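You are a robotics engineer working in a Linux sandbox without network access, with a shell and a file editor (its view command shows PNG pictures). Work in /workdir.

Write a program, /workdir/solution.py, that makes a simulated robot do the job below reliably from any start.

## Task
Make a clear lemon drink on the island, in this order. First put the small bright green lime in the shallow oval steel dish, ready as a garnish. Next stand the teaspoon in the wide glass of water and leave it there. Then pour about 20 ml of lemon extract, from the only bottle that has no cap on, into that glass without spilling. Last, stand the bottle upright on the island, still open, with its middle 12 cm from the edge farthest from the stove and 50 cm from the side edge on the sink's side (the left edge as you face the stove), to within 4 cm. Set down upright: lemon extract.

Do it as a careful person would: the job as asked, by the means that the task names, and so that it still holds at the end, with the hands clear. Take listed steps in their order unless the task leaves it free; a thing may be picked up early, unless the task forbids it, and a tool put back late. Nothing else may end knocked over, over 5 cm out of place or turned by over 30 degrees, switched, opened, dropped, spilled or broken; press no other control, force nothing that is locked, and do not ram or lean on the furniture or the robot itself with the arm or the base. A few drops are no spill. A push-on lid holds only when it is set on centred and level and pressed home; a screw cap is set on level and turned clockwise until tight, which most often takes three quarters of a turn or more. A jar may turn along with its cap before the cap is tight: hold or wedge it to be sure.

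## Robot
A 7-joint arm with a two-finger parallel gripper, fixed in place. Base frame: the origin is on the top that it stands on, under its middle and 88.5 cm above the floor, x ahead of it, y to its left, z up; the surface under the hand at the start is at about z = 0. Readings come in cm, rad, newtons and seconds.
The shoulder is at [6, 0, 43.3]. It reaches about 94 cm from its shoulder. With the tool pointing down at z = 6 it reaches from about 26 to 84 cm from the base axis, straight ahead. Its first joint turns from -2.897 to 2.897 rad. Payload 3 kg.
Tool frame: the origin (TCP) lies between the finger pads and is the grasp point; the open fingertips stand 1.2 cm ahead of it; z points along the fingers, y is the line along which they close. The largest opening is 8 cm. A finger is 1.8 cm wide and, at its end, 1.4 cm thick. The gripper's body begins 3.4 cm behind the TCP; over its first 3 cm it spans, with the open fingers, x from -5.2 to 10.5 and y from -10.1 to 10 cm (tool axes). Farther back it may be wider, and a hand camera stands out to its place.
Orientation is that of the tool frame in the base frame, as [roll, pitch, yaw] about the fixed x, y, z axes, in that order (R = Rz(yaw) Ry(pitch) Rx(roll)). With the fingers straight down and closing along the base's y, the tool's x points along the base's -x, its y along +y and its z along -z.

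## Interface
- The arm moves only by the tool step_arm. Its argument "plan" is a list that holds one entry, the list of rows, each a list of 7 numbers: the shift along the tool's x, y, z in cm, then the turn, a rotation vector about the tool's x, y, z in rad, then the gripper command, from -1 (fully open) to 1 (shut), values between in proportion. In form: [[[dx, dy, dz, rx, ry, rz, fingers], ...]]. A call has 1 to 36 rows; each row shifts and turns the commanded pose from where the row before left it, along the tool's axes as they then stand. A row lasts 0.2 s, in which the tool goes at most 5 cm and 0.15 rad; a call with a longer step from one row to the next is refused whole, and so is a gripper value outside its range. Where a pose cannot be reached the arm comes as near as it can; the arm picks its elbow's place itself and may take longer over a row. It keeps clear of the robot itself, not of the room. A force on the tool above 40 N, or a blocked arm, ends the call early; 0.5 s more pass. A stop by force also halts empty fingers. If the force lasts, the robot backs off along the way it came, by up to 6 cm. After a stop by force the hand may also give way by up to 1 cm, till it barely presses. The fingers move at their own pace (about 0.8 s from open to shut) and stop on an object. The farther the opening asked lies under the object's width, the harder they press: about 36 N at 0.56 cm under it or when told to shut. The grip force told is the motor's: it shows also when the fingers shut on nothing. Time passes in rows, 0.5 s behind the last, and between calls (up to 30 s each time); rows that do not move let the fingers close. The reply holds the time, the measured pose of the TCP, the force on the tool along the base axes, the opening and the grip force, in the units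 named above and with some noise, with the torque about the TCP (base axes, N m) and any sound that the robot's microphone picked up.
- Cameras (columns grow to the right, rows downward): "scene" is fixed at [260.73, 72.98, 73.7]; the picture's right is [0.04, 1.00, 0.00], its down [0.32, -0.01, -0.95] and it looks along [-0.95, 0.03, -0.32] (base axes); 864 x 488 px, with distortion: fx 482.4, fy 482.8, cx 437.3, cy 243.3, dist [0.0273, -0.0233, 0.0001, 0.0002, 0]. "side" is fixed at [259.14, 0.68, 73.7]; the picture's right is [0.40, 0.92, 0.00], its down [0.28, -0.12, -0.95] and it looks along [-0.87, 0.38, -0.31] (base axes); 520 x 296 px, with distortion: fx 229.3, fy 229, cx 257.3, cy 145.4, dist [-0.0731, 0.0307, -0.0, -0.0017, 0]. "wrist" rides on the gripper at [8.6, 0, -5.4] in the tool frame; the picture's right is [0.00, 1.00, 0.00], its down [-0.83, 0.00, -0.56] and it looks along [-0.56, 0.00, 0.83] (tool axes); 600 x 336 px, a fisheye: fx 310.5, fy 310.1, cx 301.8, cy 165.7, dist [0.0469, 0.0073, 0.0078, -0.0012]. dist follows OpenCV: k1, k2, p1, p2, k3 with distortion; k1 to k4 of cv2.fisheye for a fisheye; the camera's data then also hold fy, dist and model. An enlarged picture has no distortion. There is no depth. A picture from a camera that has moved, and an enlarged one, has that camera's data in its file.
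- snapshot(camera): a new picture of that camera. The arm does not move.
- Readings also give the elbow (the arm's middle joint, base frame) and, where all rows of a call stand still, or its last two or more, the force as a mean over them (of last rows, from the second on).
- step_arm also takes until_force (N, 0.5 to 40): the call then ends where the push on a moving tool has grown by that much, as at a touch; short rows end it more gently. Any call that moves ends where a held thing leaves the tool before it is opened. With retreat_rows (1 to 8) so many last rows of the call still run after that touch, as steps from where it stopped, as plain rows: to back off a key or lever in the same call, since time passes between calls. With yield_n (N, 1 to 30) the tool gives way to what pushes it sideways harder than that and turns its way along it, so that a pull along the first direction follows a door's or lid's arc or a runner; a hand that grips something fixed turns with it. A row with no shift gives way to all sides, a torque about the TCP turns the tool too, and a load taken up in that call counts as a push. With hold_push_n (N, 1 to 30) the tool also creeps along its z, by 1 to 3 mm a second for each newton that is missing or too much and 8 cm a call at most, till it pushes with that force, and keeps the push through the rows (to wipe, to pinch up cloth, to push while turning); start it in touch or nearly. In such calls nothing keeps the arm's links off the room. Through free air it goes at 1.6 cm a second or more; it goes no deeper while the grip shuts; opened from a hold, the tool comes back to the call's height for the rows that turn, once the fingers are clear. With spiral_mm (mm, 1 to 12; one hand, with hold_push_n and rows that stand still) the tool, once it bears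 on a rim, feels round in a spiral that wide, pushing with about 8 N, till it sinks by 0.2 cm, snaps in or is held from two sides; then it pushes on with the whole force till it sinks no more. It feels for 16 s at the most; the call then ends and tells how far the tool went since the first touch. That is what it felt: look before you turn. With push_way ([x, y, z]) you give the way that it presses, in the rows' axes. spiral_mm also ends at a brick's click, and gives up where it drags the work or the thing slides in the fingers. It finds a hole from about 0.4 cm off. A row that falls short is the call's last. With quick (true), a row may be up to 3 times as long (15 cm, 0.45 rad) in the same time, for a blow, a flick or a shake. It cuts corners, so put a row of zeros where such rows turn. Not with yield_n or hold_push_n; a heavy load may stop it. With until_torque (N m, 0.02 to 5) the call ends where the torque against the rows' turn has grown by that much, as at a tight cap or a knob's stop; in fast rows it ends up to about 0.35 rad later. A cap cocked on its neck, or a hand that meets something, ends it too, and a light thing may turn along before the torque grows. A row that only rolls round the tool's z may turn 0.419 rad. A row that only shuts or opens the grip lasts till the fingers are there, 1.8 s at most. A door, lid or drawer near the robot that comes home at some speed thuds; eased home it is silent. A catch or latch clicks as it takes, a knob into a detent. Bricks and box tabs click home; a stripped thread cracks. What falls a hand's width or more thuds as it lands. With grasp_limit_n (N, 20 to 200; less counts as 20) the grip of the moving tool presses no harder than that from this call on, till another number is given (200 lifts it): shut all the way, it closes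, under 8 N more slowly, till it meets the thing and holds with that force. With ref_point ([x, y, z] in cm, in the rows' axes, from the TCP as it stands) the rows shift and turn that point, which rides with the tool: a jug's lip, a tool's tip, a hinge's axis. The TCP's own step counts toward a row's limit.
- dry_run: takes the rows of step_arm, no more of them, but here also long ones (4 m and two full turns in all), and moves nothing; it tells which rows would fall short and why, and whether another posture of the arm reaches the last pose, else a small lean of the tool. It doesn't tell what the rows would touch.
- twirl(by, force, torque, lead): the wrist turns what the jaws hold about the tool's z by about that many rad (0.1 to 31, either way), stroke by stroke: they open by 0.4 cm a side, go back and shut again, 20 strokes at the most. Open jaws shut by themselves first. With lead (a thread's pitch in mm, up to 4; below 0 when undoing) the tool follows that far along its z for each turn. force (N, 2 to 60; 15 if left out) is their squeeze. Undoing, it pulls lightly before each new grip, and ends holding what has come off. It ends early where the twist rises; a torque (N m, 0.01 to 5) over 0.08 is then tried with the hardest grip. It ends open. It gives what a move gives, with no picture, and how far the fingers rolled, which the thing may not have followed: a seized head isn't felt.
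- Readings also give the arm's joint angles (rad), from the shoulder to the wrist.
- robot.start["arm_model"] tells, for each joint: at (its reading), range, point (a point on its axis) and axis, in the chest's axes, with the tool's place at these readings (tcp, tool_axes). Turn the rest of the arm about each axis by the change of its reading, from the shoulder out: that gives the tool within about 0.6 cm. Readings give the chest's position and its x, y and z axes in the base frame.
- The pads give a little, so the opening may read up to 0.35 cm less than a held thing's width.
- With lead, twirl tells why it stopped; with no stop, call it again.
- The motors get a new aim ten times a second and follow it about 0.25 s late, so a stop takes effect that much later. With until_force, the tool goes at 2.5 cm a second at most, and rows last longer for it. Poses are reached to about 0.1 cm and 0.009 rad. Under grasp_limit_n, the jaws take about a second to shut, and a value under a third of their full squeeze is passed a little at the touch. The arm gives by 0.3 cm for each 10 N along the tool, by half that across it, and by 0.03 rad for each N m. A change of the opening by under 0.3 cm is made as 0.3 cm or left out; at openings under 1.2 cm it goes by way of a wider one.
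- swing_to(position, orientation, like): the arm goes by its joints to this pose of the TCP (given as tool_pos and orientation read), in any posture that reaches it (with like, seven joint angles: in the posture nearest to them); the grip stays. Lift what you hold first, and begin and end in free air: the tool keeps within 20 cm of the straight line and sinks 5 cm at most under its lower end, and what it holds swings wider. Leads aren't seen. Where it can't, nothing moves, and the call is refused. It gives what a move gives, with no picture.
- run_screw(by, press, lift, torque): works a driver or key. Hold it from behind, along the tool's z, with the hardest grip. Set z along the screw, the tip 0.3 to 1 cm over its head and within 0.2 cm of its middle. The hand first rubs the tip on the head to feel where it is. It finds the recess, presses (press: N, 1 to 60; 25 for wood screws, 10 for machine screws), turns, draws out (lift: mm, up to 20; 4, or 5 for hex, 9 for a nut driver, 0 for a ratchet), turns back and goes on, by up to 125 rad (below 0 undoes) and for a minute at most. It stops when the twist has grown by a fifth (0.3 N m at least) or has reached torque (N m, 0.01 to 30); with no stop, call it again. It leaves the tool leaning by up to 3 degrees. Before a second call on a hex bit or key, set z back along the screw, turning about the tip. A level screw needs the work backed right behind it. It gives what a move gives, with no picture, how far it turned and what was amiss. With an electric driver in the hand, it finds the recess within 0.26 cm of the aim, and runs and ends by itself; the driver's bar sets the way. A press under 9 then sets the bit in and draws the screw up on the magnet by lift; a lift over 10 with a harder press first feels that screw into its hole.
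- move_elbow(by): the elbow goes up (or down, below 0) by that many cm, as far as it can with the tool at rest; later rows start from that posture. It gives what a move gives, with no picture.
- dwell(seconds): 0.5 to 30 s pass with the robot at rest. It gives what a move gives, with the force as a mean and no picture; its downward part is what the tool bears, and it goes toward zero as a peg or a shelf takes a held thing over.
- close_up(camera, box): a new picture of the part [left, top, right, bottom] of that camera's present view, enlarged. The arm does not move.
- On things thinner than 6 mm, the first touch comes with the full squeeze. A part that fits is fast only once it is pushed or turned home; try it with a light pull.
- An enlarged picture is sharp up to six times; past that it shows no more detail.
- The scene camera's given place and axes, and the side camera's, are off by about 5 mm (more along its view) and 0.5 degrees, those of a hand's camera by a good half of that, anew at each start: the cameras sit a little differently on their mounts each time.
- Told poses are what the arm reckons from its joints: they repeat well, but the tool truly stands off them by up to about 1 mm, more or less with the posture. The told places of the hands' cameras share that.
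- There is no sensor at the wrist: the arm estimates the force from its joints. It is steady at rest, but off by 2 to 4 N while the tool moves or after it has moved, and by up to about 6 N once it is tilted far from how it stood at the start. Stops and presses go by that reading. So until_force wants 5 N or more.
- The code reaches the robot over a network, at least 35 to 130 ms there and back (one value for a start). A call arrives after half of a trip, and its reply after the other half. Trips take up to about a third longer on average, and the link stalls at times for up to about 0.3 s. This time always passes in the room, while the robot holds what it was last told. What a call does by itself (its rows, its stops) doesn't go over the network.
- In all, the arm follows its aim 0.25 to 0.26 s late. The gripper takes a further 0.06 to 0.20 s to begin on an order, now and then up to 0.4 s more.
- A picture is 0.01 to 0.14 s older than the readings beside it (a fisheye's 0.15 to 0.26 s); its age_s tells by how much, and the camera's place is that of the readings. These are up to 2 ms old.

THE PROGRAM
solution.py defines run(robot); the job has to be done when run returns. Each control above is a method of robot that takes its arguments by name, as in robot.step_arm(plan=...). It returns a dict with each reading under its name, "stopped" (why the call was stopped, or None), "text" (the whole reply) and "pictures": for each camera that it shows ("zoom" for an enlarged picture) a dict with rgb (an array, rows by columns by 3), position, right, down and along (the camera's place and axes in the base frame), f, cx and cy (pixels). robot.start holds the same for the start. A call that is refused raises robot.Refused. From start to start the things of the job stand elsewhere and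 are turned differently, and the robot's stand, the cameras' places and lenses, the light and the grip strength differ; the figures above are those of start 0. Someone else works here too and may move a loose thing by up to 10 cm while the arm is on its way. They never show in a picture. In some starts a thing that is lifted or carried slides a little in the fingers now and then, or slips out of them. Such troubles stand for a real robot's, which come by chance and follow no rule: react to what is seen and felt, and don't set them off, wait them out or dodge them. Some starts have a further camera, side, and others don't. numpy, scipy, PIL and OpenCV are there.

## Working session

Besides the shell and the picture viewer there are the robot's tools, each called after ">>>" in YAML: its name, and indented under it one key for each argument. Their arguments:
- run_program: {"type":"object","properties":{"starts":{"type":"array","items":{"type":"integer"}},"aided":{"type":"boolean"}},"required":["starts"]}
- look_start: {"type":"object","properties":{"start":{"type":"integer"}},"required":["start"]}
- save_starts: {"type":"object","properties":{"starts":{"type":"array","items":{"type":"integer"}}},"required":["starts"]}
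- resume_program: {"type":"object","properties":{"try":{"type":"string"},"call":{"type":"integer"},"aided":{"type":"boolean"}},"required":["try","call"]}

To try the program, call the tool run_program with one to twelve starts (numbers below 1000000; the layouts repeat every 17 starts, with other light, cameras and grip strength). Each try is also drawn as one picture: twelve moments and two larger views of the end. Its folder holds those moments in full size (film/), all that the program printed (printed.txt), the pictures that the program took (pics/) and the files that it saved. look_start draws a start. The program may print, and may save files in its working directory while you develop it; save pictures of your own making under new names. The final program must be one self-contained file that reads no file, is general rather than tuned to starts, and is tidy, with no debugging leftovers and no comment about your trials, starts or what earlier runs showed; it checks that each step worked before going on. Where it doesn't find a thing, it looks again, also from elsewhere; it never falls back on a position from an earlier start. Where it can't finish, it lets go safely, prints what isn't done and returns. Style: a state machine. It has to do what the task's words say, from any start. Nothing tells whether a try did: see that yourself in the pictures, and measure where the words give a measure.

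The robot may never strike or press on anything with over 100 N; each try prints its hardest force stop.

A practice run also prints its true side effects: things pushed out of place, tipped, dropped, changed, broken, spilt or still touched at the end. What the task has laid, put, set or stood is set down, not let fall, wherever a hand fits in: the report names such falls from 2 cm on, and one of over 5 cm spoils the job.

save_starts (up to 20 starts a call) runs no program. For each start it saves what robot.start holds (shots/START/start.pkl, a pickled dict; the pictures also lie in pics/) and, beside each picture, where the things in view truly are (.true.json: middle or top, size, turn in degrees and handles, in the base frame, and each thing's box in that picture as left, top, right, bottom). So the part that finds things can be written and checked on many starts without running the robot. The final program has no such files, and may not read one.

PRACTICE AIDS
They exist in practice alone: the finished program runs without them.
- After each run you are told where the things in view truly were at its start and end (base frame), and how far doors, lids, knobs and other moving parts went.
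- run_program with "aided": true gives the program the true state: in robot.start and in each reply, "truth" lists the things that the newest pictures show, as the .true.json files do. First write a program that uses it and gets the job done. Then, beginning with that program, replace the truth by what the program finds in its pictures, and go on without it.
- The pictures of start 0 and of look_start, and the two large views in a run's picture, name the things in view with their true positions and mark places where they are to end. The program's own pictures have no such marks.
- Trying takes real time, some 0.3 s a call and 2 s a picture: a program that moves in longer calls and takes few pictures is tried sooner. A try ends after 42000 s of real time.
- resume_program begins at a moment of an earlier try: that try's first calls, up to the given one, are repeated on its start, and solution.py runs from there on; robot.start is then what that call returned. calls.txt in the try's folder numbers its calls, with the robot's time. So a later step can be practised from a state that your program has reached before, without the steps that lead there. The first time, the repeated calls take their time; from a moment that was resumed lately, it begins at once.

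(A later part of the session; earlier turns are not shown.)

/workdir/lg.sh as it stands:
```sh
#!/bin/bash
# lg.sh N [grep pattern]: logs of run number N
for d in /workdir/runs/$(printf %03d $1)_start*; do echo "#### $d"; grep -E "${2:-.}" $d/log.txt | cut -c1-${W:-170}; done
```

>>> run_program:
  starts: [1,4,8,12,13,2]
  aided: true

```text
start 1: the program ran to its end; ended at 749 s after 460 calls; force stops 0; side effects: none; picture: runs/011_start1/film.png
truly, at the start (base frame, cm): lime middle [41.4, -44.1, 2.3], turned 167.0 degrees; steel spoon rest middle [71.1, -53.1, 0.9], turned 96.0 degrees; teaspoon middle [51.1, -44.7, 0.7], turned -113.0 degrees; glass top [13.6, -46.3, 0.9], turned -89.0 degrees; two-tier wire stand middle [164.2, 156.5, 18.1], turned 0.0 degrees; lemon extract bottle middle [1.0, -60.8, 5.4], turned 121.0 degrees; tasting glass middle [13.6, -46.3, 4.6], turned -89.0 degrees; mint extract bottle cap middle [2.5, -37.0, 10.3], turned 6.0 degrees; vanilla extract bottle cap middle [10.5, -36.2, 10.3], turned -3.0 degrees; mint extract bottle middle [2.5, -37.0, 5.4], turned 6.0 degrees; vanilla extract bottle middle [10.5, -36.2, 5.4], turned -3.0 degrees; lemon extract bottle cap middle [-5.0, -55.0, 0.7], turned 0.0 degrees
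truly, at the end (base frame, cm): lime middle [71.4, -52.8, 2.7], turned -6.0 degrees; steel spoon rest middle [71.1, -53.1, 0.9], turned 96.0 degrees; teaspoon middle [14.8, -46.3, 6.6], turned -180.0 degrees; glass top [13.6, -46.3, 0.9], turned -88.0 degrees; two-tier wire stand middle [164.2, 156.5, 18.1], turned 0.0 degrees; lemon extract bottle middle [37.3, -54.1, 5.4], turned 159.0 degrees; tasting glass middle [13.6, -46.3, 4.6], turned -88.0 degrees; island top top [48.1, -17.5, 0.0], turned 0.0 degrees; small measuring glass middle [73.5, -35.0, 2.8], turned 0.0 degrees; avocado middle [52.2, -19.0, 5.6], turned 0.0 degrees; avocado middle [62.9, -19.8, 5.6], turned 0.0 degrees; orange concentrate bottle cap middle [84.0, -36.5, 10.3], turned 10.0 degrees; avocado middle [35.7, -18.3, 5.7], turned 0.0 degrees; orange concentrate bottle middle [84.0, -36.5, 5.4], turned 10.0 degrees; avocado middle [41.1, -14.0, 6.0], turned 0.0 degrees; right island drawer middle [72.2, -41.0, -14.4], slid to 0.0 (shut 0.0, open 38.0)
truly, parts that move: left island drawer slides from 0 (shut) to 380 (open) mm: 0 at the start, 0 to 0 on the way, 0 at the end; right island drawer slides from 0 (shut) to 380 (open) mm: 0 at the start, 0 to 0 on the way, 0 at the end
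END [0, 1, 2, 3] {'survey': 6, 'pick_spoon': 3, 'clear_hand': 4, 'place_spoon': 2, 'pick_bottle': 4, 'pour': 5}

start 4: the program ran to its end; ended at 340 s after 182 calls; force stops 0; side effects: none; picture: runs/011_start4/film.png
truly, at the start (base frame, cm): lime middle [17.7, -32.2, 2.3], turned 14.0 degrees; steel spoon rest middle [73.9, -52.7, 0.9], turned -118.0 degrees; teaspoon middle [47.4, -35.9, 0.7], turned 0.0 degrees; glass top [19.4, -57.6, 0.9], turned 129.0 degrees; two-tier wire stand middle [164.2, 156.5, 18.1], turned 0.0 degrees; lemon extract bottle middle [1.7, -46.3, 5.4], turned -38.0 degrees; tasting glass middle [19.4, -57.6, 4.6], turned 129.0 degrees; island top top [48.1, -17.5, 0.0], turned 0.0 degrees; vanilla extract bottle cap middle [10.5, -36.2, 10.3], turned -3.0 degrees; mint extract bottle cap middle [2.5, -37.0, 10.3], turned 6.0 degrees; vanilla extract bottle middle [10.5, -36.2, 5.4], turned -3.0 degrees; avocado middle [35.7, -18.3, 5.7], turned 0.0 degrees; mint extract bottle middle [2.5, -37.0, 5.4], turned 6.0 degrees; avocado middle [41.1, -14.0, 6.0], turned 0.0 degrees; avocado middle [52.2, -19.0, 5.6], turned 0.0 degrees
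truly, at the end (base frame, cm): lime middle [72.9, -51.7, 2.7], turned -163.0 degrees; steel spoon rest middle [73.9, -52.7, 0.9], turned -118.0 degrees; teaspoon middle [18.3, -58.2, 6.6], turned 27.0 degrees; glass top [19.4, -57.6, 0.9], turned 129.0 degrees; two-tier wire stand middle [164.2, 156.5, 18.1], turned 0.0 degrees; lemon extract bottle middle [37.5, -53.4, 5.4], turned 138.0 degrees; tasting glass middle [19.4, -57.6, 4.6], turned 129.0 degrees; avocado middle [52.2, -19.0, 5.6], turned 0.0 degrees; avocado middle [62.9, -19.8, 5.6], turned 0.0 degrees; small measuring glass middle [73.5, -35.0, 2.8], turned 0.0 degrees; avocado middle [35.7, -18.3, 5.7], turned 0.0 degrees; avocado middle [41.1, -14.0, 6.0], turned 0.0 degrees; orange concentrate bottle cap middle [84.0, -36.5, 10.3], turned 10.0 degrees; avocado middle [57.7, -9.4, 6.0], turned 0.0 degrees; orange concentrate bottle middle [84.0, -36.5, 5.4], turned 10.0 degrees; avocado middle [48.5, -7.1, 5.3], turned 0.0 degrees
truly, parts that move: left island drawer slides from 0 (shut) to 380 (open) mm: 0 at the start, 0 to 0 on the way, 0 at the end; right island drawer slides from 0 (shut) to 380 (open) mm: 0 at the start, 0 to 0 on the way, 0 at the end
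END [0, 1, 2, 3] {}

start 8: the program ran to its end; ended at 445 s after 225 calls; force stops 0; side effects: none; picture: runs/011_start8/film.png
truly, at the start (base frame, cm): lime middle [15.5, -27.4, 2.3], turned -44.0 degrees; steel spoon rest middle [57.4, -52.4, 0.9], turned 0.0 degrees; teaspoon middle [49.7, -39.2, 0.7], turned 113.0 degrees; glass top [26.9, -53.9, 0.9], turned -29.0 degrees; two-tier wire stand middle [164.2, 151.5, 18.1], turned 0.0 degrees; lemon extract bottle middle [-0.3, -51.2, 5.4], turned -5.0 degrees; tasting glass middle [26.9, -53.9, 4.6], turned -29.0 degrees; island top top [48.1, -22.5, 0.0], turned 0.0 degrees; avocado middle [41.1, -19.0, 6.0], turned 0.0 degrees; avocado middle [35.7, -23.3, 5.7], turned 0.0 degrees; avocado middle [52.2, -24.0, 5.6], turned 0.0 degrees; avocado middle [48.5, -12.1, 5.3], turned 0.0 degrees; avocado middle [57.7, -14.4, 6.0], turned 0.0 degrees; avocado middle [42.6, -4.5, 6.4], turned 0.0 degrees; avocado middle [50.6, -5.5, 6.2], turned 0.0 degrees; avocado middle [62.9, -24.8, 5.6], turned 0.0 degrees
truly, at the end (base frame, cm): lime middle [57.6, -52.0, 2.8], turned 179.0 degrees; steel spoon rest middle [57.4, -52.4, 0.9], turned 0.0 degrees; teaspoon middle [25.6, -54.6, 6.6], turned 20.0 degrees; glass top [26.8, -54.2, 0.9], turned -27.0 degrees; two-tier wire stand middle [164.2, 151.5, 18.1], turned 0.0 degrees; lemon extract bottle middle [36.7, -59.5, 5.4], turned 81.0 degrees; tasting glass middle [26.8, -54.2, 4.6], turned -27.0 degrees; avocado middle [52.2, -24.0, 5.6], turned 0.0 degrees; avocado middle [62.9, -24.8, 5.6], turned 0.0 degrees; small measuring glass middle [73.5, -40.0, 2.8], turned 0.0 degrees; avocado middle [35.7, -23.3, 5.7], turned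 0.0 degrees; avocado middle [41.1, -19.0, 6.0], turned 0.0 degrees; orange concentrate bottle cap middle [84.0, -41.5, 10.3], turned 10.0 degrees; avocado middle [57.7, -14.4, 6.0], turned 0.0 degrees; orange concentrate bottle middle [84.0, -41.5, 5.4], turned 10.0 degrees; vanilla extract bottle cap middle [10.5, -41.2, 10.3], turned -3.0 degrees
truly, parts that move: left island drawer slides from 0 (shut) to 380 (open) mm: 0 at the start, 0 to 0 on the way, 0 at the end; right island drawer slides from 0 (shut) to 380 (open) mm: 0 at the start, 0 to 0 on the way, 0 at the end
END [0, 1, 2, 3] {}

start 12: the program ran to its end; ended at 399 s after 234 calls; force stops 0; side effects: none; picture: runs/011_start12/film.png
truly, at the start (base frame, cm): lime middle [21.4, -22.7, 2.3], turned -95.0 degrees; steel spoon rest middle [72.2, -51.4, 0.9], turned -171.0 degrees; teaspoon middle [67.6, -34.6, 0.7], turned 167.0 degrees; glass top [26.1, -45.4, 0.9], turned 134.0 degrees; two-tier wire stand middle [164.2, 166.5, 18.1], turned 0.0 degrees; lemon extract bottle middle [7.7, -42.2, 5.4], turned -84.0 degrees; tasting glass middle [26.1, -45.4, 4.6], turned 134.0 degrees; island top top [48.1, -7.5, 0.0], turned 0.0 degrees; vanilla extract bottle cap middle [10.5, -26.2, 10.3], turned -3.0 degrees; mint extract bottle cap middle [2.5, -27.0, 10.3], turned 6.0 degrees; vanilla extract bottle middle [10.5, -26.2, 5.4], turned -3.0 degrees; mint extract bottle middle [2.5, -27.0, 5.4], turned 6.0 degrees; lemon extract bottle cap middle [-5.0, -45.0, 0.7], turned 0.0 degrees
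truly, at the end (base frame, cm): lime middle [71.1, -50.0, 2.7], turned 55.0 degrees; steel spoon rest middle [72.2, -51.3, 0.9], turned -171.0 degrees; teaspoon middle [25.5, -46.5, 6.6], turned 61.0 degrees; glass top [26.1, -45.4, 0.9], turned 134.0 degrees; two-tier wire stand middle [164.2, 166.5, 18.1], turned 0.0 degrees; lemon extract bottle middle [37.2, -43.6, 5.4], turned 108.0 degrees; tasting glass middle [26.1, -45.4, 4.6], turned 134.0 degrees; small measuring glass middle [73.6, -25.0, 2.8], turned 0.0 degrees; avocado middle [52.2, -9.0, 5.6], turned 0.0 degrees; avocado middle [62.9, -9.8, 5.6], turned 0.0 degrees; orange concentrate bottle cap middle [84.0, -26.5, 10.3], turned 10.0 degrees; avocado middle [35.7, -8.3, 5.7], turned 0.0 degrees; orange concentrate bottle middle [84.0, -26.5, 5.4], turned 10.0 degrees; avocado middle [41.1, -4.0, 6.0], turned 0.0 degrees; right island drawer middle [72.2, -31.0, -14.4], slid to 0.0 (shut 0.0, open 38.0); avocado middle [57.7, 0.6, 6.0], turned 0.0 degrees
truly, parts that move: left island drawer slides from 0 (shut) to 380 (open) mm: 0 at the start, 0 to 0 on the way, 0 at the end; right island drawer slides from 0 (shut) to 380 (open) mm: 0 at the start, 0 to 0 on the way, 0 at the end
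END [0, 1, 2, 3] {'survey': 2, 'pick_spoon': 2}

start 13: the program ran to its end; ended at 306 s after 175 calls; force stops 0; side effects: none; picture: runs/011_start13/film.png
truly, at the start (base frame, cm): lime middle [15.8, -60.7, 2.3], turned 96.0 degrees; steel spoon rest middle [54.5, -65.1, 0.9], turned 128.0 degrees; teaspoon middle [78.8, -32.5, 0.7], turned -32.0 degrees; glass top [29.4, -67.2, 0.9], turned 86.0 degrees; two-tier wire stand middle [164.2, 146.5, 18.1], turned 0.0 degrees; lemon extract bottle middle [7.7, -72.7, 5.4], turned -119.0 degrees; tasting glass middle [29.4, -67.2, 4.6], turned 86.0 degrees; island top top [48.1, -27.5, 0.0], turned 0.0 degrees; avocado middle [41.1, -24.0, 6.0], turned 0.0 degrees; avocado middle [48.5, -17.1, 5.3], turned 0.0 degrees; avocado middle [42.6, -9.5, 6.4], turned 0.0 degrees; avocado middle [50.6, -10.5, 6.2], turned 0.0 degrees; avocado middle [35.7, -28.3, 5.7], turned 0.0 degrees; avocado middle [52.2, -29.0, 5.6], turned 0.0 degrees; avocado middle [57.7, -19.4, 6.0], turned 0.0 degrees; orange middle [35.8, -6.2, 6.0], turned 0.0 degrees
truly, at the end (base frame, cm): lime middle [55.2, -66.3, 2.7], turned 121.0 degrees; steel spoon rest middle [54.6, -65.0, 0.9], turned 128.0 degrees; teaspoon middle [29.2, -68.4, 6.6], turned 72.0 degrees; glass top [29.4, -67.2, 0.9], turned 86.0 degrees; two-tier wire stand middle [164.2, 146.5, 18.1], turned 0.0 degrees; lemon extract bottle middle [37.7, -64.6, 5.4], turned -120.0 degrees; tasting glass middle [29.4, -67.2, 4.6], turned 86.0 degrees; avocado middle [52.2, -29.0, 5.6], turned 0.0 degrees; avocado middle [35.7, -28.3, 5.7], turned 0.0 degrees; avocado middle [41.1, -24.0, 6.0], turned 0.0 degrees; avocado middle [62.9, -29.8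, 5.6], turned 0.0 degrees; small measuring glass middle [73.5, -45.0, 2.8], turned 0.0 degrees; vanilla extract bottle cap middle [10.5, -46.2, 10.3], turned -3.0 degrees; avocado middle [57.7, -19.4, 6.0], turned 0.0 degrees; avocado middle [48.5, -17.1, 5.3], turned 0.0 degrees; vanilla extract bottle middle [10.5, -46.2, 5.4], turned -3.0 degrees
truly, parts that move: left island drawer slides from 0 (shut) to 380 (open) mm: 0 at the start, 0 to 0 on the way, 0 at the end; right island drawer slides from 0 (shut) to 380 (open) mm: 0 at the start, 0 to 0 on the way, 0 at the end
END [0, 1, 2, 3] {}

start 2: the program ran to its end; ended at 430 s after 244 calls; force stops 0; side effects: none; picture: runs/011_start2/film.png
truly, at the start (base frame, cm): lime middle [31.6, -46.3, 2.3], turned 164.0 degrees; steel spoon rest middle [75.8, -48.6, 0.9], turned 28.0 degrees; teaspoon middle [47.3, -20.1, 0.7], turned -158.0 degrees; glass top [26.2, -37.9, 0.9], turned -89.0 degrees; two-tier wire stand middle [164.2, 166.5, 18.1], turned 0.0 degrees; lemon extract bottle middle [1.4, -40.1, 5.4], turned -47.0 degrees; tasting glass middle [26.2, -37.9, 4.6], turned -89.0 degrees; island top top [48.1, -7.5, 0.0], turned 0.0 degrees; avocado middle [41.1, -4.0, 6.0], turned 0.0 degrees; avocado middle [35.7, -8.3, 5.7], turned 0.0 degrees; avocado middle [52.2, -9.0, 5.6], turned 0.0 degrees; avocado middle [48.5, 2.9, 5.3], turned 0.0 degrees; avocado middle [42.6, 10.5, 6.4], turned 0.0 degrees; avocado middle [57.7, 0.6, 6.0], turned 0.0 degrees; avocado middle [50.6, 9.5, 6.2], turned 0.0 degrees; orange middle [35.8, 13.8, 6.0], turned 0.0 degrees
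truly, at the end (base frame, cm): lime middle [75.2, -48.2, 2.7], turned -6.0 degrees; steel spoon rest middle [75.8, -48.6, 0.9], turned 28.0 degrees; teaspoon middle [25.4, -37.0, 6.6], turned -44.0 degrees; glass top [26.2, -37.9, 0.9], turned -89.0 degrees; two-tier wire stand middle [164.2, 166.5, 18.1], turned 0.0 degrees; lemon extract bottle middle [37.9, -44.0, 5.4], turned -104.0 degrees; tasting glass middle [26.2, -37.9, 4.6], turned -89.0 degrees; island top top [48.1, -7.5, 0.0], turned 0.0 degrees; vanilla extract bottle cap middle [10.5, -26.2, 10.3], turned -3.0 degrees; vanilla extract bottle middle [10.5, -26.2, 5.4], turned -3.0 degrees; mint extract bottle cap middle [2.5, -27.0, 10.3], turned 6.0 degrees; lemon extract bottle cap middle [-5.0, -45.0, 0.7], turned 0.0 degrees; mint extract bottle middle [2.5, -27.0, 5.4], turned 6.0 degrees
truly, parts that move: left island drawer slides from 0 (shut) to 380 (open) mm: 0 at the start, 0 to 0 on the way, 0 at the end; right island drawer slides from 0 (shut) to 380 (open) mm: 0 at the start, 0 to 0 on the way, 0 at the end
END [0, 1, 2, 3] {'survey': 2, 'pick_spoon': 2}
```

```bash
cd /workdir && ./lg.sh 11 '^[a-z_]+: |stopped|TRUTH|poured|none|END' | head -150
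```

```text
#### /workdir/runs/011_start1
      [TRUTH t=94.6 lime: [63.5, -53.1, 14.1] -> [71.4, -52.8, 2.7] yaw -6.0 tilt 0]
      [call 81 step_arm stopped: stopped in row 5: the held thing left the tool; the commanded pose is now the measured one at [52.49, -41.48, 5.52] F [-0.1, 2.3, -0.5]]
pick_spoon: the spoon slipped out of the fingers
      [TRUTH t=129.9 spoon: [51.1, -44.7, 0.7] -> [51.7, -44.2, 0.7] yaw -113.0 tilt 13]
      [call 137 step_arm stopped: stopped in row 12: the held thing left the tool; the commanded pose is now the measured on at [25.44, -45.1, 18.35] F [0.2, 2.8, -0.1]]
place_spoon: the spoon slipped out of the fingers
      [TRUTH t=207.0 spoon: [51.7, -44.2, 0.7] -> [21.5, -45.9, 0.7] yaw -139.0 tilt 5]
      [TRUTH t=307.5 spoon: [15.0, -46.1, 7.7] -> [14.8, -46.3, 6.6] yaw -180.0 tilt 56]
      [call 232 step_arm stopped: stopped in row 4: the held thing left the tool; the commanded pose is now the measured one at [1.9, -60.79, 13.0] F [-0.5, 3.3, -2.4]]
pour: the bottle slipped out of the fingers
      [call 288 step_arm stopped: stopped in row 5: the held thing left the tool; the commanded pose is now the measured one at [1.51, -60.53, 13.08] F [0.6, 2.9, -2.0]]
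pour: the bottle slipped out of the fingers
   plan: none 81
pour: no clear way to look at the glass
   plan: none 81
pour: no clear way to look at the glass
   tilt 70.0 level 6.362 poured 0.0
   tilt 74.6 level 6.380 poured 0.7
   tilt 79.0 level 6.350 poured -0.4
   tilt 83.6 level 6.348 poured -0.5
   tilt 88.2 level 6.514 poured 5.7
   tilt 91.5 level 6.764 poured 15.1
   tilt 92.6 level 6.900 poured 20.3
      [TRUTH t=748.5 bottle: [11.2, -51.7, 11.0] -> [37.3, -54.1, 5.4] yaw 159.0 tilt 0]
END 460 748.5 [0, 1, 2, 3]
#### /workdir/runs/011_start12
      [TRUTH t=86.7 lime: [70.3, -42.5, 13.6] -> [71.1, -50.0, 2.7] yaw 55.0 tilt 0]
      [TRUTH t=135.4 spoon: [67.6, -34.6, 0.7] -> [57.7, -34.2, 0.7] yaw 23.0 tilt 18]
      [TRUTH t=226.3 spoon: [25.8, -46.2, 7.6] -> [25.5, -46.5, 6.6] yaw 61.0 tilt 57]
   tilt 70.0 level 6.354 poured 0.0
   tilt 74.6 level 6.338 poured -0.6
   tilt 79.2 level 6.356 poured 0.1
   tilt 83.7 level 6.404 poured 1.9
   tilt 87.9 level 6.706 poured 13.2
   tilt 89.4 level 6.890 poured 20.2
      [TRUTH t=398.5 bottle: [32.1, -45.0, 11.0] -> [37.2, -43.6, 5.4] yaw 108.0 tilt 0]
END 234 398.5 [0, 1, 2, 3]
#### /workdir/runs/011_start13
      [TRUTH t=86.5 lime: [53.2, -58.0, 14.6] -> [55.2, -66.3, 2.7] yaw 121.0 tilt 0]
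      [TRUTH t=152.5 spoon: [29.6, -67.5, 7.7] -> [29.2, -68.4, 6.6] yaw 72.0 tilt 56]
   tilt 70.0 level 6.370 poured 0.0
   tilt 74.6 level 6.360 poured -0.4
   tilt 79.2 level 6.384 poured 0.5
   tilt 83.6 level 6.416 poured 1.7
   tilt 87.8 level 6.714 poured 12.9
   tilt 89.4 level 6.910 poured 20.4
      [TRUTH t=305.9 bottle: [26.5, -62.4, 11.0] -> [37.7, -64.6, 5.4] yaw -120.0 tilt 0]
END 175 305.9 [0, 1, 2, 3]
#### /workdir/runs/011_start2
      [TRUTH t=88.6 lime: [68.6, -51.5, 14.2] -> [75.2, -48.2, 2.7] yaw -6.0 tilt 0]
      [TRUTH t=137.1 spoon: [47.3, -20.1, 0.7] -> [47.6, -26.4, 0.7] yaw -82.0 tilt 0]
      [TRUTH t=232.8 spoon: [26.3, -37.8, 7.8] -> [25.4, -37.0, 6.6] yaw -44.0 tilt 57]
   tilt 70.0 level 6.298 poured 0.0
   tilt 74.6 level 6.306 poured 0.3
   tilt 79.1 level 6.290 poured -0.3
   tilt 83.7 level 6.304 poured 0.2
   tilt 88.2 level 6.418 poured 4.5
   tilt 91.8 level 6.686 poured 14.5
   tilt 93.0 level 6.776 poured 18.0
   tilt 93.5 level 6.808 poured 19.2
      [TRUTH t=429.7 bottle: [21.6, -42.3, 11.2] -> [37.9, -44.0, 5.4] yaw -104.0 tilt 0]
END 244 429.7 [0, 1, 2, 3]
#### /workdir/runs/011_start4
      [TRUTH t=97.0 lime: [66.4, -55.1, 14.4] -> [72.9, -51.7, 2.7] yaw -163.0 tilt 0]
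      [TRUTH t=156.1 spoon: [18.6, -58.3, 8.0] -> [18.3, -58.2, 6.6] yaw 27.0 tilt 56]
   tilt 70.0 level 6.398 poured 0.0
   tilt 74.6 level 6.396 poured -0.1
   tilt 79.2 level 6.386 poured -0.4
   tilt 83.8 level 6.376 poured -0.8
   tilt 88.3 level 6.624 poured 8.5
   tilt 91.0 level 6.848 poured 17.0
   tilt 91.7 level 6.984 poured 22.1
      [TRUTH t=340.4 bottle: [20.6, -51.7, 11.1] -> [37.5, -53.4, 5.4] yaw 138.0 tilt 0]
END 182 340.4 [0, 1, 2, 3]
#### /workdir/runs/011_start8
      [TRUTH t=87.7 lime: [49.4, -52.2, 14.0] -> [57.6, -52.0, 2.8] yaw 179.0 tilt 18]
      [TRUTH t=101.5 spoon: [49.7, -39.2, 0.7] -> [40.9, -42.7, 0.7] yaw 106.0 tilt 13]
      [TRUTH t=156.1 spoon: [26.3, -54.0, 8.2] -> [25.7, -54.3, 6.6] yaw 19.0 tilt 56]
   tilt 70.0 level 6.372 poured 0.0
   tilt 74.6 level 6.350 poured -0.8
   tilt 79.2 level 6.360 poured -0.4
   tilt 83.8 level 6.332 poured -1.5
   tilt 88.3 level 6.536 poured 6.1
   tilt 91.5 level 6.800 poured 16.1
   tilt 92.4 level 6.806 poured 16.3
   tilt 93.2 level 6.788 poured 15.7
   tilt 94.2 level 6.796 poured 16.0
   tilt 95.2 level 6.780 poured 15.3
   tilt 96.2 level 6.804 poured 16.3
   tilt 97.1 level 6.854 poured 18.2
   tilt 97.5 level 6.986 poured 23.2
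      [TRUTH t=444.9 bottle: [27.1, -47.8, 10.3] -> [36.7, -59.5, 5.4] yaw 81.0 tilt 0]
END 225 444.9 [0, 1, 2, 3]
```

```bash
cd /workdir && cut -c1-190 runs/011_start1/log.txt | grep -v "^   \(lime\|dish\|glass\|bottle\|spoon\|standing\) " | sed -n 1,200p
```

```text
== survey call 0 t=0.0
   corner [-12.4 -66. ] cpu 10 
== pick_lime call 37 t=39.2
   plan of 64 cpu 0.1: cost 0.15 gap 4.9 head 165 pitch 75 z 11 twist 0 legs 3 detail [ 0. 75.]
   sight #42 lime [ 41.08 -43.96] a165 s0.92 err [-0.32  0.14] -2 shift 0.27
   sight #45 lime [ 41.44 -43.96] a165 s0.92 err [0.04 0.14] -2 shift 0.36
   feel short 0.07 at [ 41.48 -44.02   2.88]
   gripped 4.29 [-0.67  0.    2.81]
== place_lime call 49 t=68.5
   plan of 1134 cpu 0.4: cost 5.13 gap 2.7 head 0 pitch 50 z 15 twist -165 legs 3 detail 0.0
      [held #53 t=77.9 lime off (own axes) [-0.05 -0.01 -0.09] tilt 25 vs 25 open 4.26]
   sight #53 dish [ 71.48 -53.32] a90 s0.70 err [ 0.38 -0.22] -6 shift 0.49
   plan of 3960 cpu 0.5: cost 5.17 gap 2.4 head -9 pitch 52 z 7 twist -10 legs 3 detail None
   feel short 0.10 at [ 70.43 -52.55   5.67]
   feel short 1.14 at [ 70.39 -52.64   3.56]
== check_lime call 59 t=88.9
   plan of 132 cpu 0.1: cost 2.00 gap 6.4 head 20 pitch 62 z 24 twist 29 legs 3 detail 20.0
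      [TRUTH t=94.6 lime: [63.5, -53.1, 14.1] -> [71.4, -52.8, 2.7] yaw -6.0 tilt 0]
   sight #64 dish [ 71.36 -52.48] a110 s0.58 err [0.26 0.62] 14 shift 1.20
   sight #66 lime [ 71.84 -52.84] a180 s0.94 err [ 0.44 -0.04] 6 shift 0.86
== pick_spoon call 66 t=96.2
   plan of 10 cpu 0.0: cost 0.00 gap 3.5 head -112 pitch 58 z 9 twist 0 legs 3 detail [58.  0.]
   sight #72 spoon [ 51.12 -44.52] a247 s0.87 err [0.02 0.18] 0 shift 0.27
   sight #75 spoon [ 51.12 -44.64] a247 s0.82 err [0.02 0.06] 0 shift 0.12
   feel short 0.43 at [ 52.5  -41.49   1.52]
      [call 81 step_arm stopped: stopped in row 5: the held thing left the tool; the commanded pose is now the measured one at [52.49, -41.48, 5.52] F [-0.1, 2.3, -0.5]]
pick_spoon: the spoon slipped out of the fingers
== clear_hand call 81 t=121.0
== survey call 83 t=123.5
      [TRUTH t=129.9 spoon: [51.1, -44.7, 0.7] -> [51.7, -44.2, 0.7] yaw -113.0 tilt 13]
   corner [-12.4 -66. ] cpu 8 
== pick_spoon call 121 t=165.6
   plan of 10 cpu 0.0: cost 0.00 gap 3.5 head -112 pitch 58 z 9 twist 0 legs 3 detail [58.  0.]
   sight #126 spoon [ 51.64 -44.12] a248 s0.82 err [-0.06  0.08] 1 shift 0.27
   sight #129 spoon [ 51.76 -44.12] a247 s0.75 err [0.06 0.08] 0 shift 0.22
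   feel short 0.43 at [ 53.13 -40.97   1.52]
   gripped 0.67 [2.1 0.  3.1]
== place_spoon call 135 t=195.1
   plan of 2376 cpu 0.4: cost 3.27 gap 7.2 head -120 pitch 50 z 19 twist -7 legs 3 detail 240.0
      [call 137 step_arm stopped: stopped in row 12: the held thing left the tool; the commanded pose is now the measured on at [25.44, -45.1, 18.35] F [0.2, 2.8, -0.1]]
      [ heard: thud ]
place_spoon: the spoon slipped out of the fingers
== clear_hand call 137 t=198.6
== survey call 139 t=201.1
      [TRUTH t=207.0 spoon: [51.7, -44.2, 0.7] -> [21.5, -45.9, 0.7] yaw -139.0 tilt 5]
   corner [-12.4 -66. ] cpu 9 
== pick_spoon call 177 t=242.7
   plan of 10 cpu 0.0: cost 0.49 gap 2.6 head -138 pitch 52 z 9 twist 0 legs 3 detail [52.  0.]
   sight #182 spoon [ 21.52 -45.8 ] a221 s0.80 err [0.02 0.1 ] 0 shift 0.22
   sight #185 spoon [ 21.52 -45.8 ] a222 s0.79 err [0.02 0.1 ] 1 shift 0.10
   feel short 0.42 at [ 24.25 -43.42   1.52]
   gripped 0.7 [1.91 0.   3.43]
== place_spoon call 191 t=271.8
   plan of 2376 cpu 3.4: cost 6.91 gap 0.7 head -120 pitch 50 z 19 twist 18 legs 3 detail 240.0
      [held #195 t=278.6 spoon off (own axes) [-0.11  0.05 -0.3 ] tilt 5 vs 2 open 0.7]
   sight #195 glass [ 13.32 -46.08] a0 s0.55 err [-0.28  0.22] 0 shift 0.17
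   outline #197 n1 best 0.80 at [-0.15 -0.05 -0.35] in place 0.80
   plan of 192 cpu 0.3: cost 0.85 gap 1.5 head 61 pitch 63 z 11 twist 0 legs 6 detail [45. 91.]
   plan of 868 cpu 0.4: cost 1.18 gap 1.5 head -179 pitch 122 z 22 twist -59 legs 5 detail 1.0
      [held #201 t=288.6 spoon off (own axes) [-0.13 -0.02 -0.26] tilt 75 vs 70 open 0.7]
   outline #201 n1 best 0.77 at [-0.15 -0.1  -0.35] in place 0.77
   feel short 0.07 at [ 15.14 -46.11  11.38]
   outline #204 n3 best 0.71 at [-0.32  0.    0.3 ] in place 0.71
== check_spoon call 206 t=300.2
   plan of 124 cpu 0.2: cost 0.24 gap 9.8 head -180 pitch 62 z 29 twist -1 legs 3 detail 180.0
      [TRUTH t=307.5 spoon: [15.0, -46.1, 7.7] -> [14.8, -46.3, 6.6] yaw -180.0 tilt 56]
   sight #211 glass [ 13.32 -46.44] a0 s0.49 err [-0.28 -0.14] 0 shift 0.36
    standing spoon [ 13.32 -46.44] a2 s0.96 {'name': 'teaspoon', 'centre': [14.8, -46.3, 6.6], 'size': [14.0, 2.9, 1.4], 'yaw': -180.0, 'tilt': 56, 'foot_top_z': [0.4, 12.8], 'handles': [[15
== pick_bottle call 216 t=312.0
   plan of 216 cpu 0.2: cost 1.26 gap 2.3 head 160 pitch 23 z 7 twist 0 legs 3 detail [160.  23. 401.]
   sight #221 bottle [  1.1  -60.66] a0 s0.59 err [0.1  0.14] 0 shift 0.57
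   sight #224 bottle [  1.53 -60.84] a0 s0.56 err [ 0.53 -0.04] 0 shift 0.47
   feel short 0.08 at [  1.58 -60.89   4.44]
   gripped 4.58 [-4.05  0.    1.82]
== pour call 229 t=334.1
   plan of 2112 cpu 3.8: cost 3.10 gap 1.0 head 135 pitch 23 z 11 twist -25 legs 8 detail [135.  89.]
   plan of 45 cpu 0.0: cost 2.83 gap 1.7 head 165 pitch 23 z 13 twist 5 legs 3 detail 165.0
      [call 232 step_arm stopped: stopped in row 4: the held thing left the tool; the commanded pose is now the measured one at [1.9, -60.79, 13.0] F [-0.5, 3.3, -2.4]]
pour: the bottle slipped out of the fingers
== clear_hand call 232 t=339.4
== survey call 234 t=342.1
   corner [-12.4 -66. ] cpu 7 
== pick_bottle call 272 t=384.2
   plan of 216 cpu 0.2: cost 1.26 gap 2.3 head 160 pitch 23 z 7 twist 0 legs 3 detail [160.  23. 401.]
   sight #277 bottle [  1.15 -60.66] a0 s0.59 err [0.15 0.14] 0 shift 0.44
   sight #280 bottle [  1.58 -60.84] a0 s0.55 err [ 0.58 -0.04] 0 shift 0.47
   feel short 0.08 at [  1.65 -60.91   4.43]
   gripped 4.55 [-4.04  0.    1.84]
== pour call 285 t=413.3
   plan of 2112 cpu 4.5: cost 3.48 gap 1.4 head 30 pitch 23 z 13 twist -130 legs 9 detail [30. 76.]
   plan of 225 cpu 0.5: cost 4.07 gap 3.8 head 0 pitch 23 z 14 twist -160 legs 4 detail 0.0
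      [call 288 step_arm stopped: stopped in row 5: the held thing left the tool; the commanded pose is now the measured one at [1.51, -60.53, 13.08] F [0.6, 2.9, -2.0]]
pour: the bottle slipped out of the fingers
== clear_hand call 288 t=420.0
== survey call 290 t=422.4
   corner [-12.4 -66. ] cpu 9 
== pick_bottle call 328 t=465.2
   plan of 216 cpu 0.2: cost 1.34 gap 2.3 head 160 pitch 23 z 7 twist 0 legs 3 detail [160.  23. 401.]
   sight #333 bottle [  1.35 -60.74] a0 s0.59 err [0.25 0.06] 0 shift 0.50
   sight #336 bottle [  1.65 -60.86] a0 s0.55 err [ 0.55 -0.06] 0 shift 0.32
   feel short 0.16 at [  1.83 -60.89   4.63]
   gripped 4.55 [-4.19 -0.    1.95]
== pour call 341 t=495.8
   plan of 2112 cpu 6.7: cost 3.78 gap 1.2 head 120 pitch 23 z 11 twist -40 legs 8 detail [120.  74.]
   plan: none 81
pour: no clear way to look at the glass
== pour call 342 t=495.8
   plan of 2112 cpu 5.2: cost 3.78 gap 1.2 head 120 pitch 23 z 11 twist -40 legs 8 detail [120.  74.]
   plan: none 81
pour: no clear way to look at the glass
== set_aside call 343 t=495.8
   plan of 6144 cpu 0.8: cost 4.28 gap 2.4 head 160 pitch 23 z 8 twist -0 legs 5 detail Sighting(xy=array([  1.63, -60.84]), angle=np.float64(2.792526803190927), score=0.0)
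   feel short 0.78 at [  1.76 -60.94   4.6 ]
== survey call 348 t=520.4
   corner [-12.4 -66. ] cpu 8 
== pick_bottle call 386 t=561.2
   plan of 216 cpu 0.2: cost 1.09 gap 2.3 head 160 pitch 23 z 7 twist 0 legs 3 detail [160.  23. 401.]
   sight #391 bottle [  1.29 -60.53] a0 s0.58 err [0.19 0.07] 0 shift 0.56
   sight #394 bottle [  1.35 -60.59] a0 s0.55 err [0.25 0.01] 0 shift 0.08
   feel short 0.04 at [  1.48 -60.61   4.51]
   gripped 4.55 [-4.06 -0.    1.89]
== pour call 399 t=589.9
   plan of 2112 cpu 4.6: cost 3.58 gap 0.9 head 135 pitch 23 z 11 twist -25 legs 8 detail [135.  89.]
   plan of 45 cpu 0.0: cost 2.93 gap 1.5 head 165 pitch 23 z 13 twist 5 legs 3 detail 165.0
      [held #404 t=600.8 bottle off (own axes) [ 0.18 -0.02  0.01] tilt 0 vs 0 open 4.55]
   sight #404 glass [ 13.04 -45.96] a0 s0.49 err [-0.56  0.34] 0 shift 0.43
   outline #406 n6 best 0.43 at [-0.1  -0.15  0.55] in place 0.43
   plan of 2016 cpu 4.1: cost 3.38 gap 1.3 head 120 pitch 23 z 11 twist -45 legs 8 detail [120.  74.]
   outline #410 n6 best 0.42 at [-0.05 -0.1   0.55] in place 0.42
   height error 0.58 water [ 13.94 -45.95   6.84]
   tilt 70.0 level 6.362 poured 0.0
   tilt 74.6 level 6.380 poured 0.7
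   tilt 79.0 level 6.350 poured -0.4
   tilt 83.6 level 6.348 poured -0.5
   tilt 88.2 level 6.514 poured 5.7
   tilt 91.5 level 6.764 poured 15.1
   tilt 92.6 level 6.900 poured 20.3
== place_bottle call 450 t=726.7
   plan of 8568 cpu 1.3: cost 2.26 gap 2.3 head -165 pitch 23 z 8 twist 75 legs 5 detail Sighting(xy=array([ 37.6, -54. ]), angle=np.float64(3.4033920413889427), score=0.0)
   feel short 0.06 at [ 37.72 -54.03   8.44]
   feel short 0.81 at [ 37.63 -54.04   4.48]
== check_bottle call 456 t=745.1
   plan of 132 cpu 0.3: cost 0.35 gap 9.9 head -160 pitch 30 z 22 twist 5 legs 3 detail 200.0
      [TRUTH t=748.5 bottle: [11.2, -51.7, 11.0] -> [37.3, -54.1, 5.4] yaw 159.0 tilt 0]
   sight #460 bottle [ 37.16 -54.  ] a180 s0.55 err [-0.14  0.1 ] 21 shift 0.70
END 460 748.5 [0, 1, 2, 3]
```

```bash
cd /workdir && cut -c1-190 runs/011_start8/log.txt | sed -n '/pick_bottle/,$p'; cat runs/011_start8/printed.txt | tail
```

```text
== pick_bottle call 114 t=160.3
   plan of 216 cpu 0.2: cost 5.33 gap 1.1 head 150 pitch 27 z 7 twist 0 legs 3 detail [150.  27. 286.]
   sight #119 bottle [ -0.36 -50.85] a0 s0.60 err [-0.06  0.35] 0 shift 0.26
   sight #122 bottle [ -0.18 -50.97] a0 s0.53 err [0.12 0.23] 0 shift 0.22
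   feel short 0.03 at [ -0.08 -51.01   4.53]
   gripped 4.71 [-4.   -0.    2.15]
== pour call 127 t=179.5
   plan of 2016 cpu 4.6: cost 5.53 gap 0.8 head -165 pitch 27 z 21 twist 45 legs 8 detail [195. 241.]
   plan of 81 cpu 0.2: cost 4.59 gap 1.6 head -135 pitch 27 z 21 twist 75 legs 3 detail 225.0
      [held #133 t=194.4 bottle off (own axes) [ 0.31 -0.01  0.  ] tilt 0 vs 0 open 4.59]
   sight #133 glass [ 26.26 -53.97] a0 s0.55 err [-0.64 -0.07] 0 shift 0.97
   outline #135 n6 best 0.45 at [ 0.45 -0.35  0.4 ] in place 0.45
   plan of 2016 cpu 2.6: cost 3.63 gap 1.0 head -135 pitch 27 z 11 twist -0 legs 8 detail [225. 259.]
   outline #139 n6 best 0.46 at [ 0.45 -0.35  0.4 ] in place 0.46
   height error 0.41 water [ 26.47 -54.06   6.72]
   tilt 70.0 level 6.372 poured 0.0
   tilt 74.6 level 6.350 poured -0.8
   tilt 79.2 level 6.360 poured -0.4
   tilt 83.8 level 6.332 poured -1.5
   tilt 88.3 level 6.536 poured 6.1
   tilt 91.5 level 6.800 poured 16.1
      [held #178 t=307.2 bottle off (own axes) [ 0.62  0.1  -0.34] tilt 51 vs 56 open 4.52]
   tilt 92.4 level 6.806 poured 16.3
   tilt 93.2 level 6.788 poured 15.7
   tilt 94.2 level 6.796 poured 16.0
   tilt 95.2 level 6.780 poured 15.3
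   tilt 96.2 level 6.804 poured 16.3
      [held #208 t=396.5 bottle off (own axes) [ 0.79  0.06 -0.66] tilt 55 vs 56 open 4.52]
   tilt 97.1 level 6.854 poured 18.2
   tilt 97.5 level 6.986 poured 23.2
== place_bottle call 215 t=421.1
   plan of 8568 cpu 1.5: cost 2.67 gap 1.6 head -135 pitch 27 z 21 twist 0 legs 5 detail Sighting(xy=array([ 37.29, -58.93]), angle=np.float64(3.9269908169872414), score=0.0)
   feel short 0.13 at [ 37.34 -58.97   8.59]
   feel short 1.57 at [ 37.45 -58.86   5.31]
== check_bottle call 221 t=441.6
   plan of 132 cpu 0.4: cost 0.35 gap 10.5 head -140 pitch 30 z 22 twist -5 legs 3 detail 220.0
      [TRUTH t=444.9 bottle: [27.1, -47.8, 10.3] -> [36.7, -59.5, 5.4] yaw 81.0 tilt 0]
   sight #225 bottle [ 36.17 -59.55] a180 s0.51 err [-0.53 -0.05] -81 shift 2.07
END 225 444.9 [0, 1, 2, 3]
END [0, 1, 2, 3] {}
```

```bash
cd /workdir && cut -c1-190 runs/011_start8/log.txt | sed -n '/== pick_spoon/,/== pick_bottle/p'; ./lg.sh 11 'plan of' | awk '{print $7,$8,$9,$10}' | sort | uniq -c | sort -k5 -n | head -20
```

```text
== pick_spoon call 66 t=89.2
   plan of 10 cpu 0.0: cost 0.74 gap 2.7 head 112 pitch 70 z 9 twist 0 legs 3 detail [70.  0.]
   sight #72 spoon [ 49.78 -38.93] a113 s0.92 err [0.08 0.27] 0 shift 0.75
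      [TRUTH t=101.5 spoon: [49.7, -39.2, 0.7] -> [40.9, -42.7, 0.7] yaw 106.0 tilt 13]
   sight #75 spoon [ 41.14 -42.17] a106 s0.94 err [0.24 0.53] 0 shift 9.96
   plan of 10 cpu 0.0: cost 0.00 gap 3.1 head 106 pitch 58 z 9 twist 0 legs 3 detail [58.  0.]
   sight #80 spoon [ 41.02 -42.41] a106 s0.93 err [0.12 0.29] 0 shift 0.27
   sight #83 spoon [ 41.02 -42.41] a106 s0.84 err [0.12 0.29] 0 shift 0.00
   feel short 0.48 at [ 41.97 -45.76   1.57]
   gripped 0.65 [ 2.13 -0.    3.19]
== place_spoon call 89 t=123.2
   plan of 2370 cpu 0.3: cost 2.87 gap 2.9 head 120 pitch 50 z 19 twist 14 legs 3 detail 120.0
      [held #93 t=126.9 spoon off (own axes) [-0.18 -0.05  0.03] tilt 14 vs 8 open 0.65]
   sight #93 glass [ 26.74 -53.61] a0 s0.60 err [-0.16  0.29] 0 shift 0.38
   outline #95 n1 best 0.77 at [ 0.2  -0.45 -1.4 ] in place 0.71
   plan of 192 cpu 0.2: cost 0.85 gap 1.5 head -119 pitch 63 z 11 twist 0 legs 6 detail [225. 271.]
   plan of 854 cpu 0.4: cost 3.45 gap 1.5 head 50 pitch 138 z 22 twist -70 legs 5 detail 196.0
      [held #99 t=137.7 spoon off (own axes) [-0.19 -0.18  0.07] tilt 83 vs 80 open 0.63]
   outline #99 n1 best 0.65 at [ 0.2  -0.45 -1.7 ] in place 0.54
   feel short 0.21 at [ 25.99 -53.45  11.5 ]
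   outline #102 n3 best 0.62 at [ 0.32 -0.56 -0.15] in place 0.62
== check_spoon call 104 t=148.8
   plan of 132 cpu 0.4: cost 0.33 gap 9.6 head 40 pitch 62 z 29 twist -10 legs 3 detail 40.0
      [TRUTH t=156.1 spoon: [26.3, -54.0, 8.2] -> [25.7, -54.3, 6.6] yaw 19.0 tilt 56]
   sight #109 glass [ 27.22 -53.85] a0 s0.52 err [0.32 0.05] 0 shift 0.54
    standing spoon [ 27.22 -53.85] a202 s1.00 {'name': 'teaspoon', 'centre': [25.7, -54.3, 6.6], 'size': [14.0, 2.9, 1.4], 'yaw': 19.0, 'tilt': 56, 'foot_top_z': [0.3, 12.9], 'handles': [[24
== pick_bottle call 114 t=160.3
      1 0.00 gap 3.1 head
      1 0.15 gap 4.9 head
      1 0.18 gap 2.6 head
      1 0.19 gap 2.6 head
      1 0.24 gap 10.3 head
      1 0.24 gap 9.8 head
      1 0.25 gap 2.9 head
      1 0.29 gap 10.3 head
      1 0.32 gap 9.9 head
      1 0.33 gap 9.6 head
      1 0.35 gap 10.5 head
      1 0.35 gap 9.9 head
      1 0.39 gap 9.9 head
      1 0.41 gap 9.9 head
      1 0.42 gap 6.5 head
      1 0.45 gap 10.0 head
      1 0.45 gap 6.7 head
      1 0.48 gap 6.1 head
      1 0.49 gap 2.6 head
      1 0.59 gap 7.3 head
```

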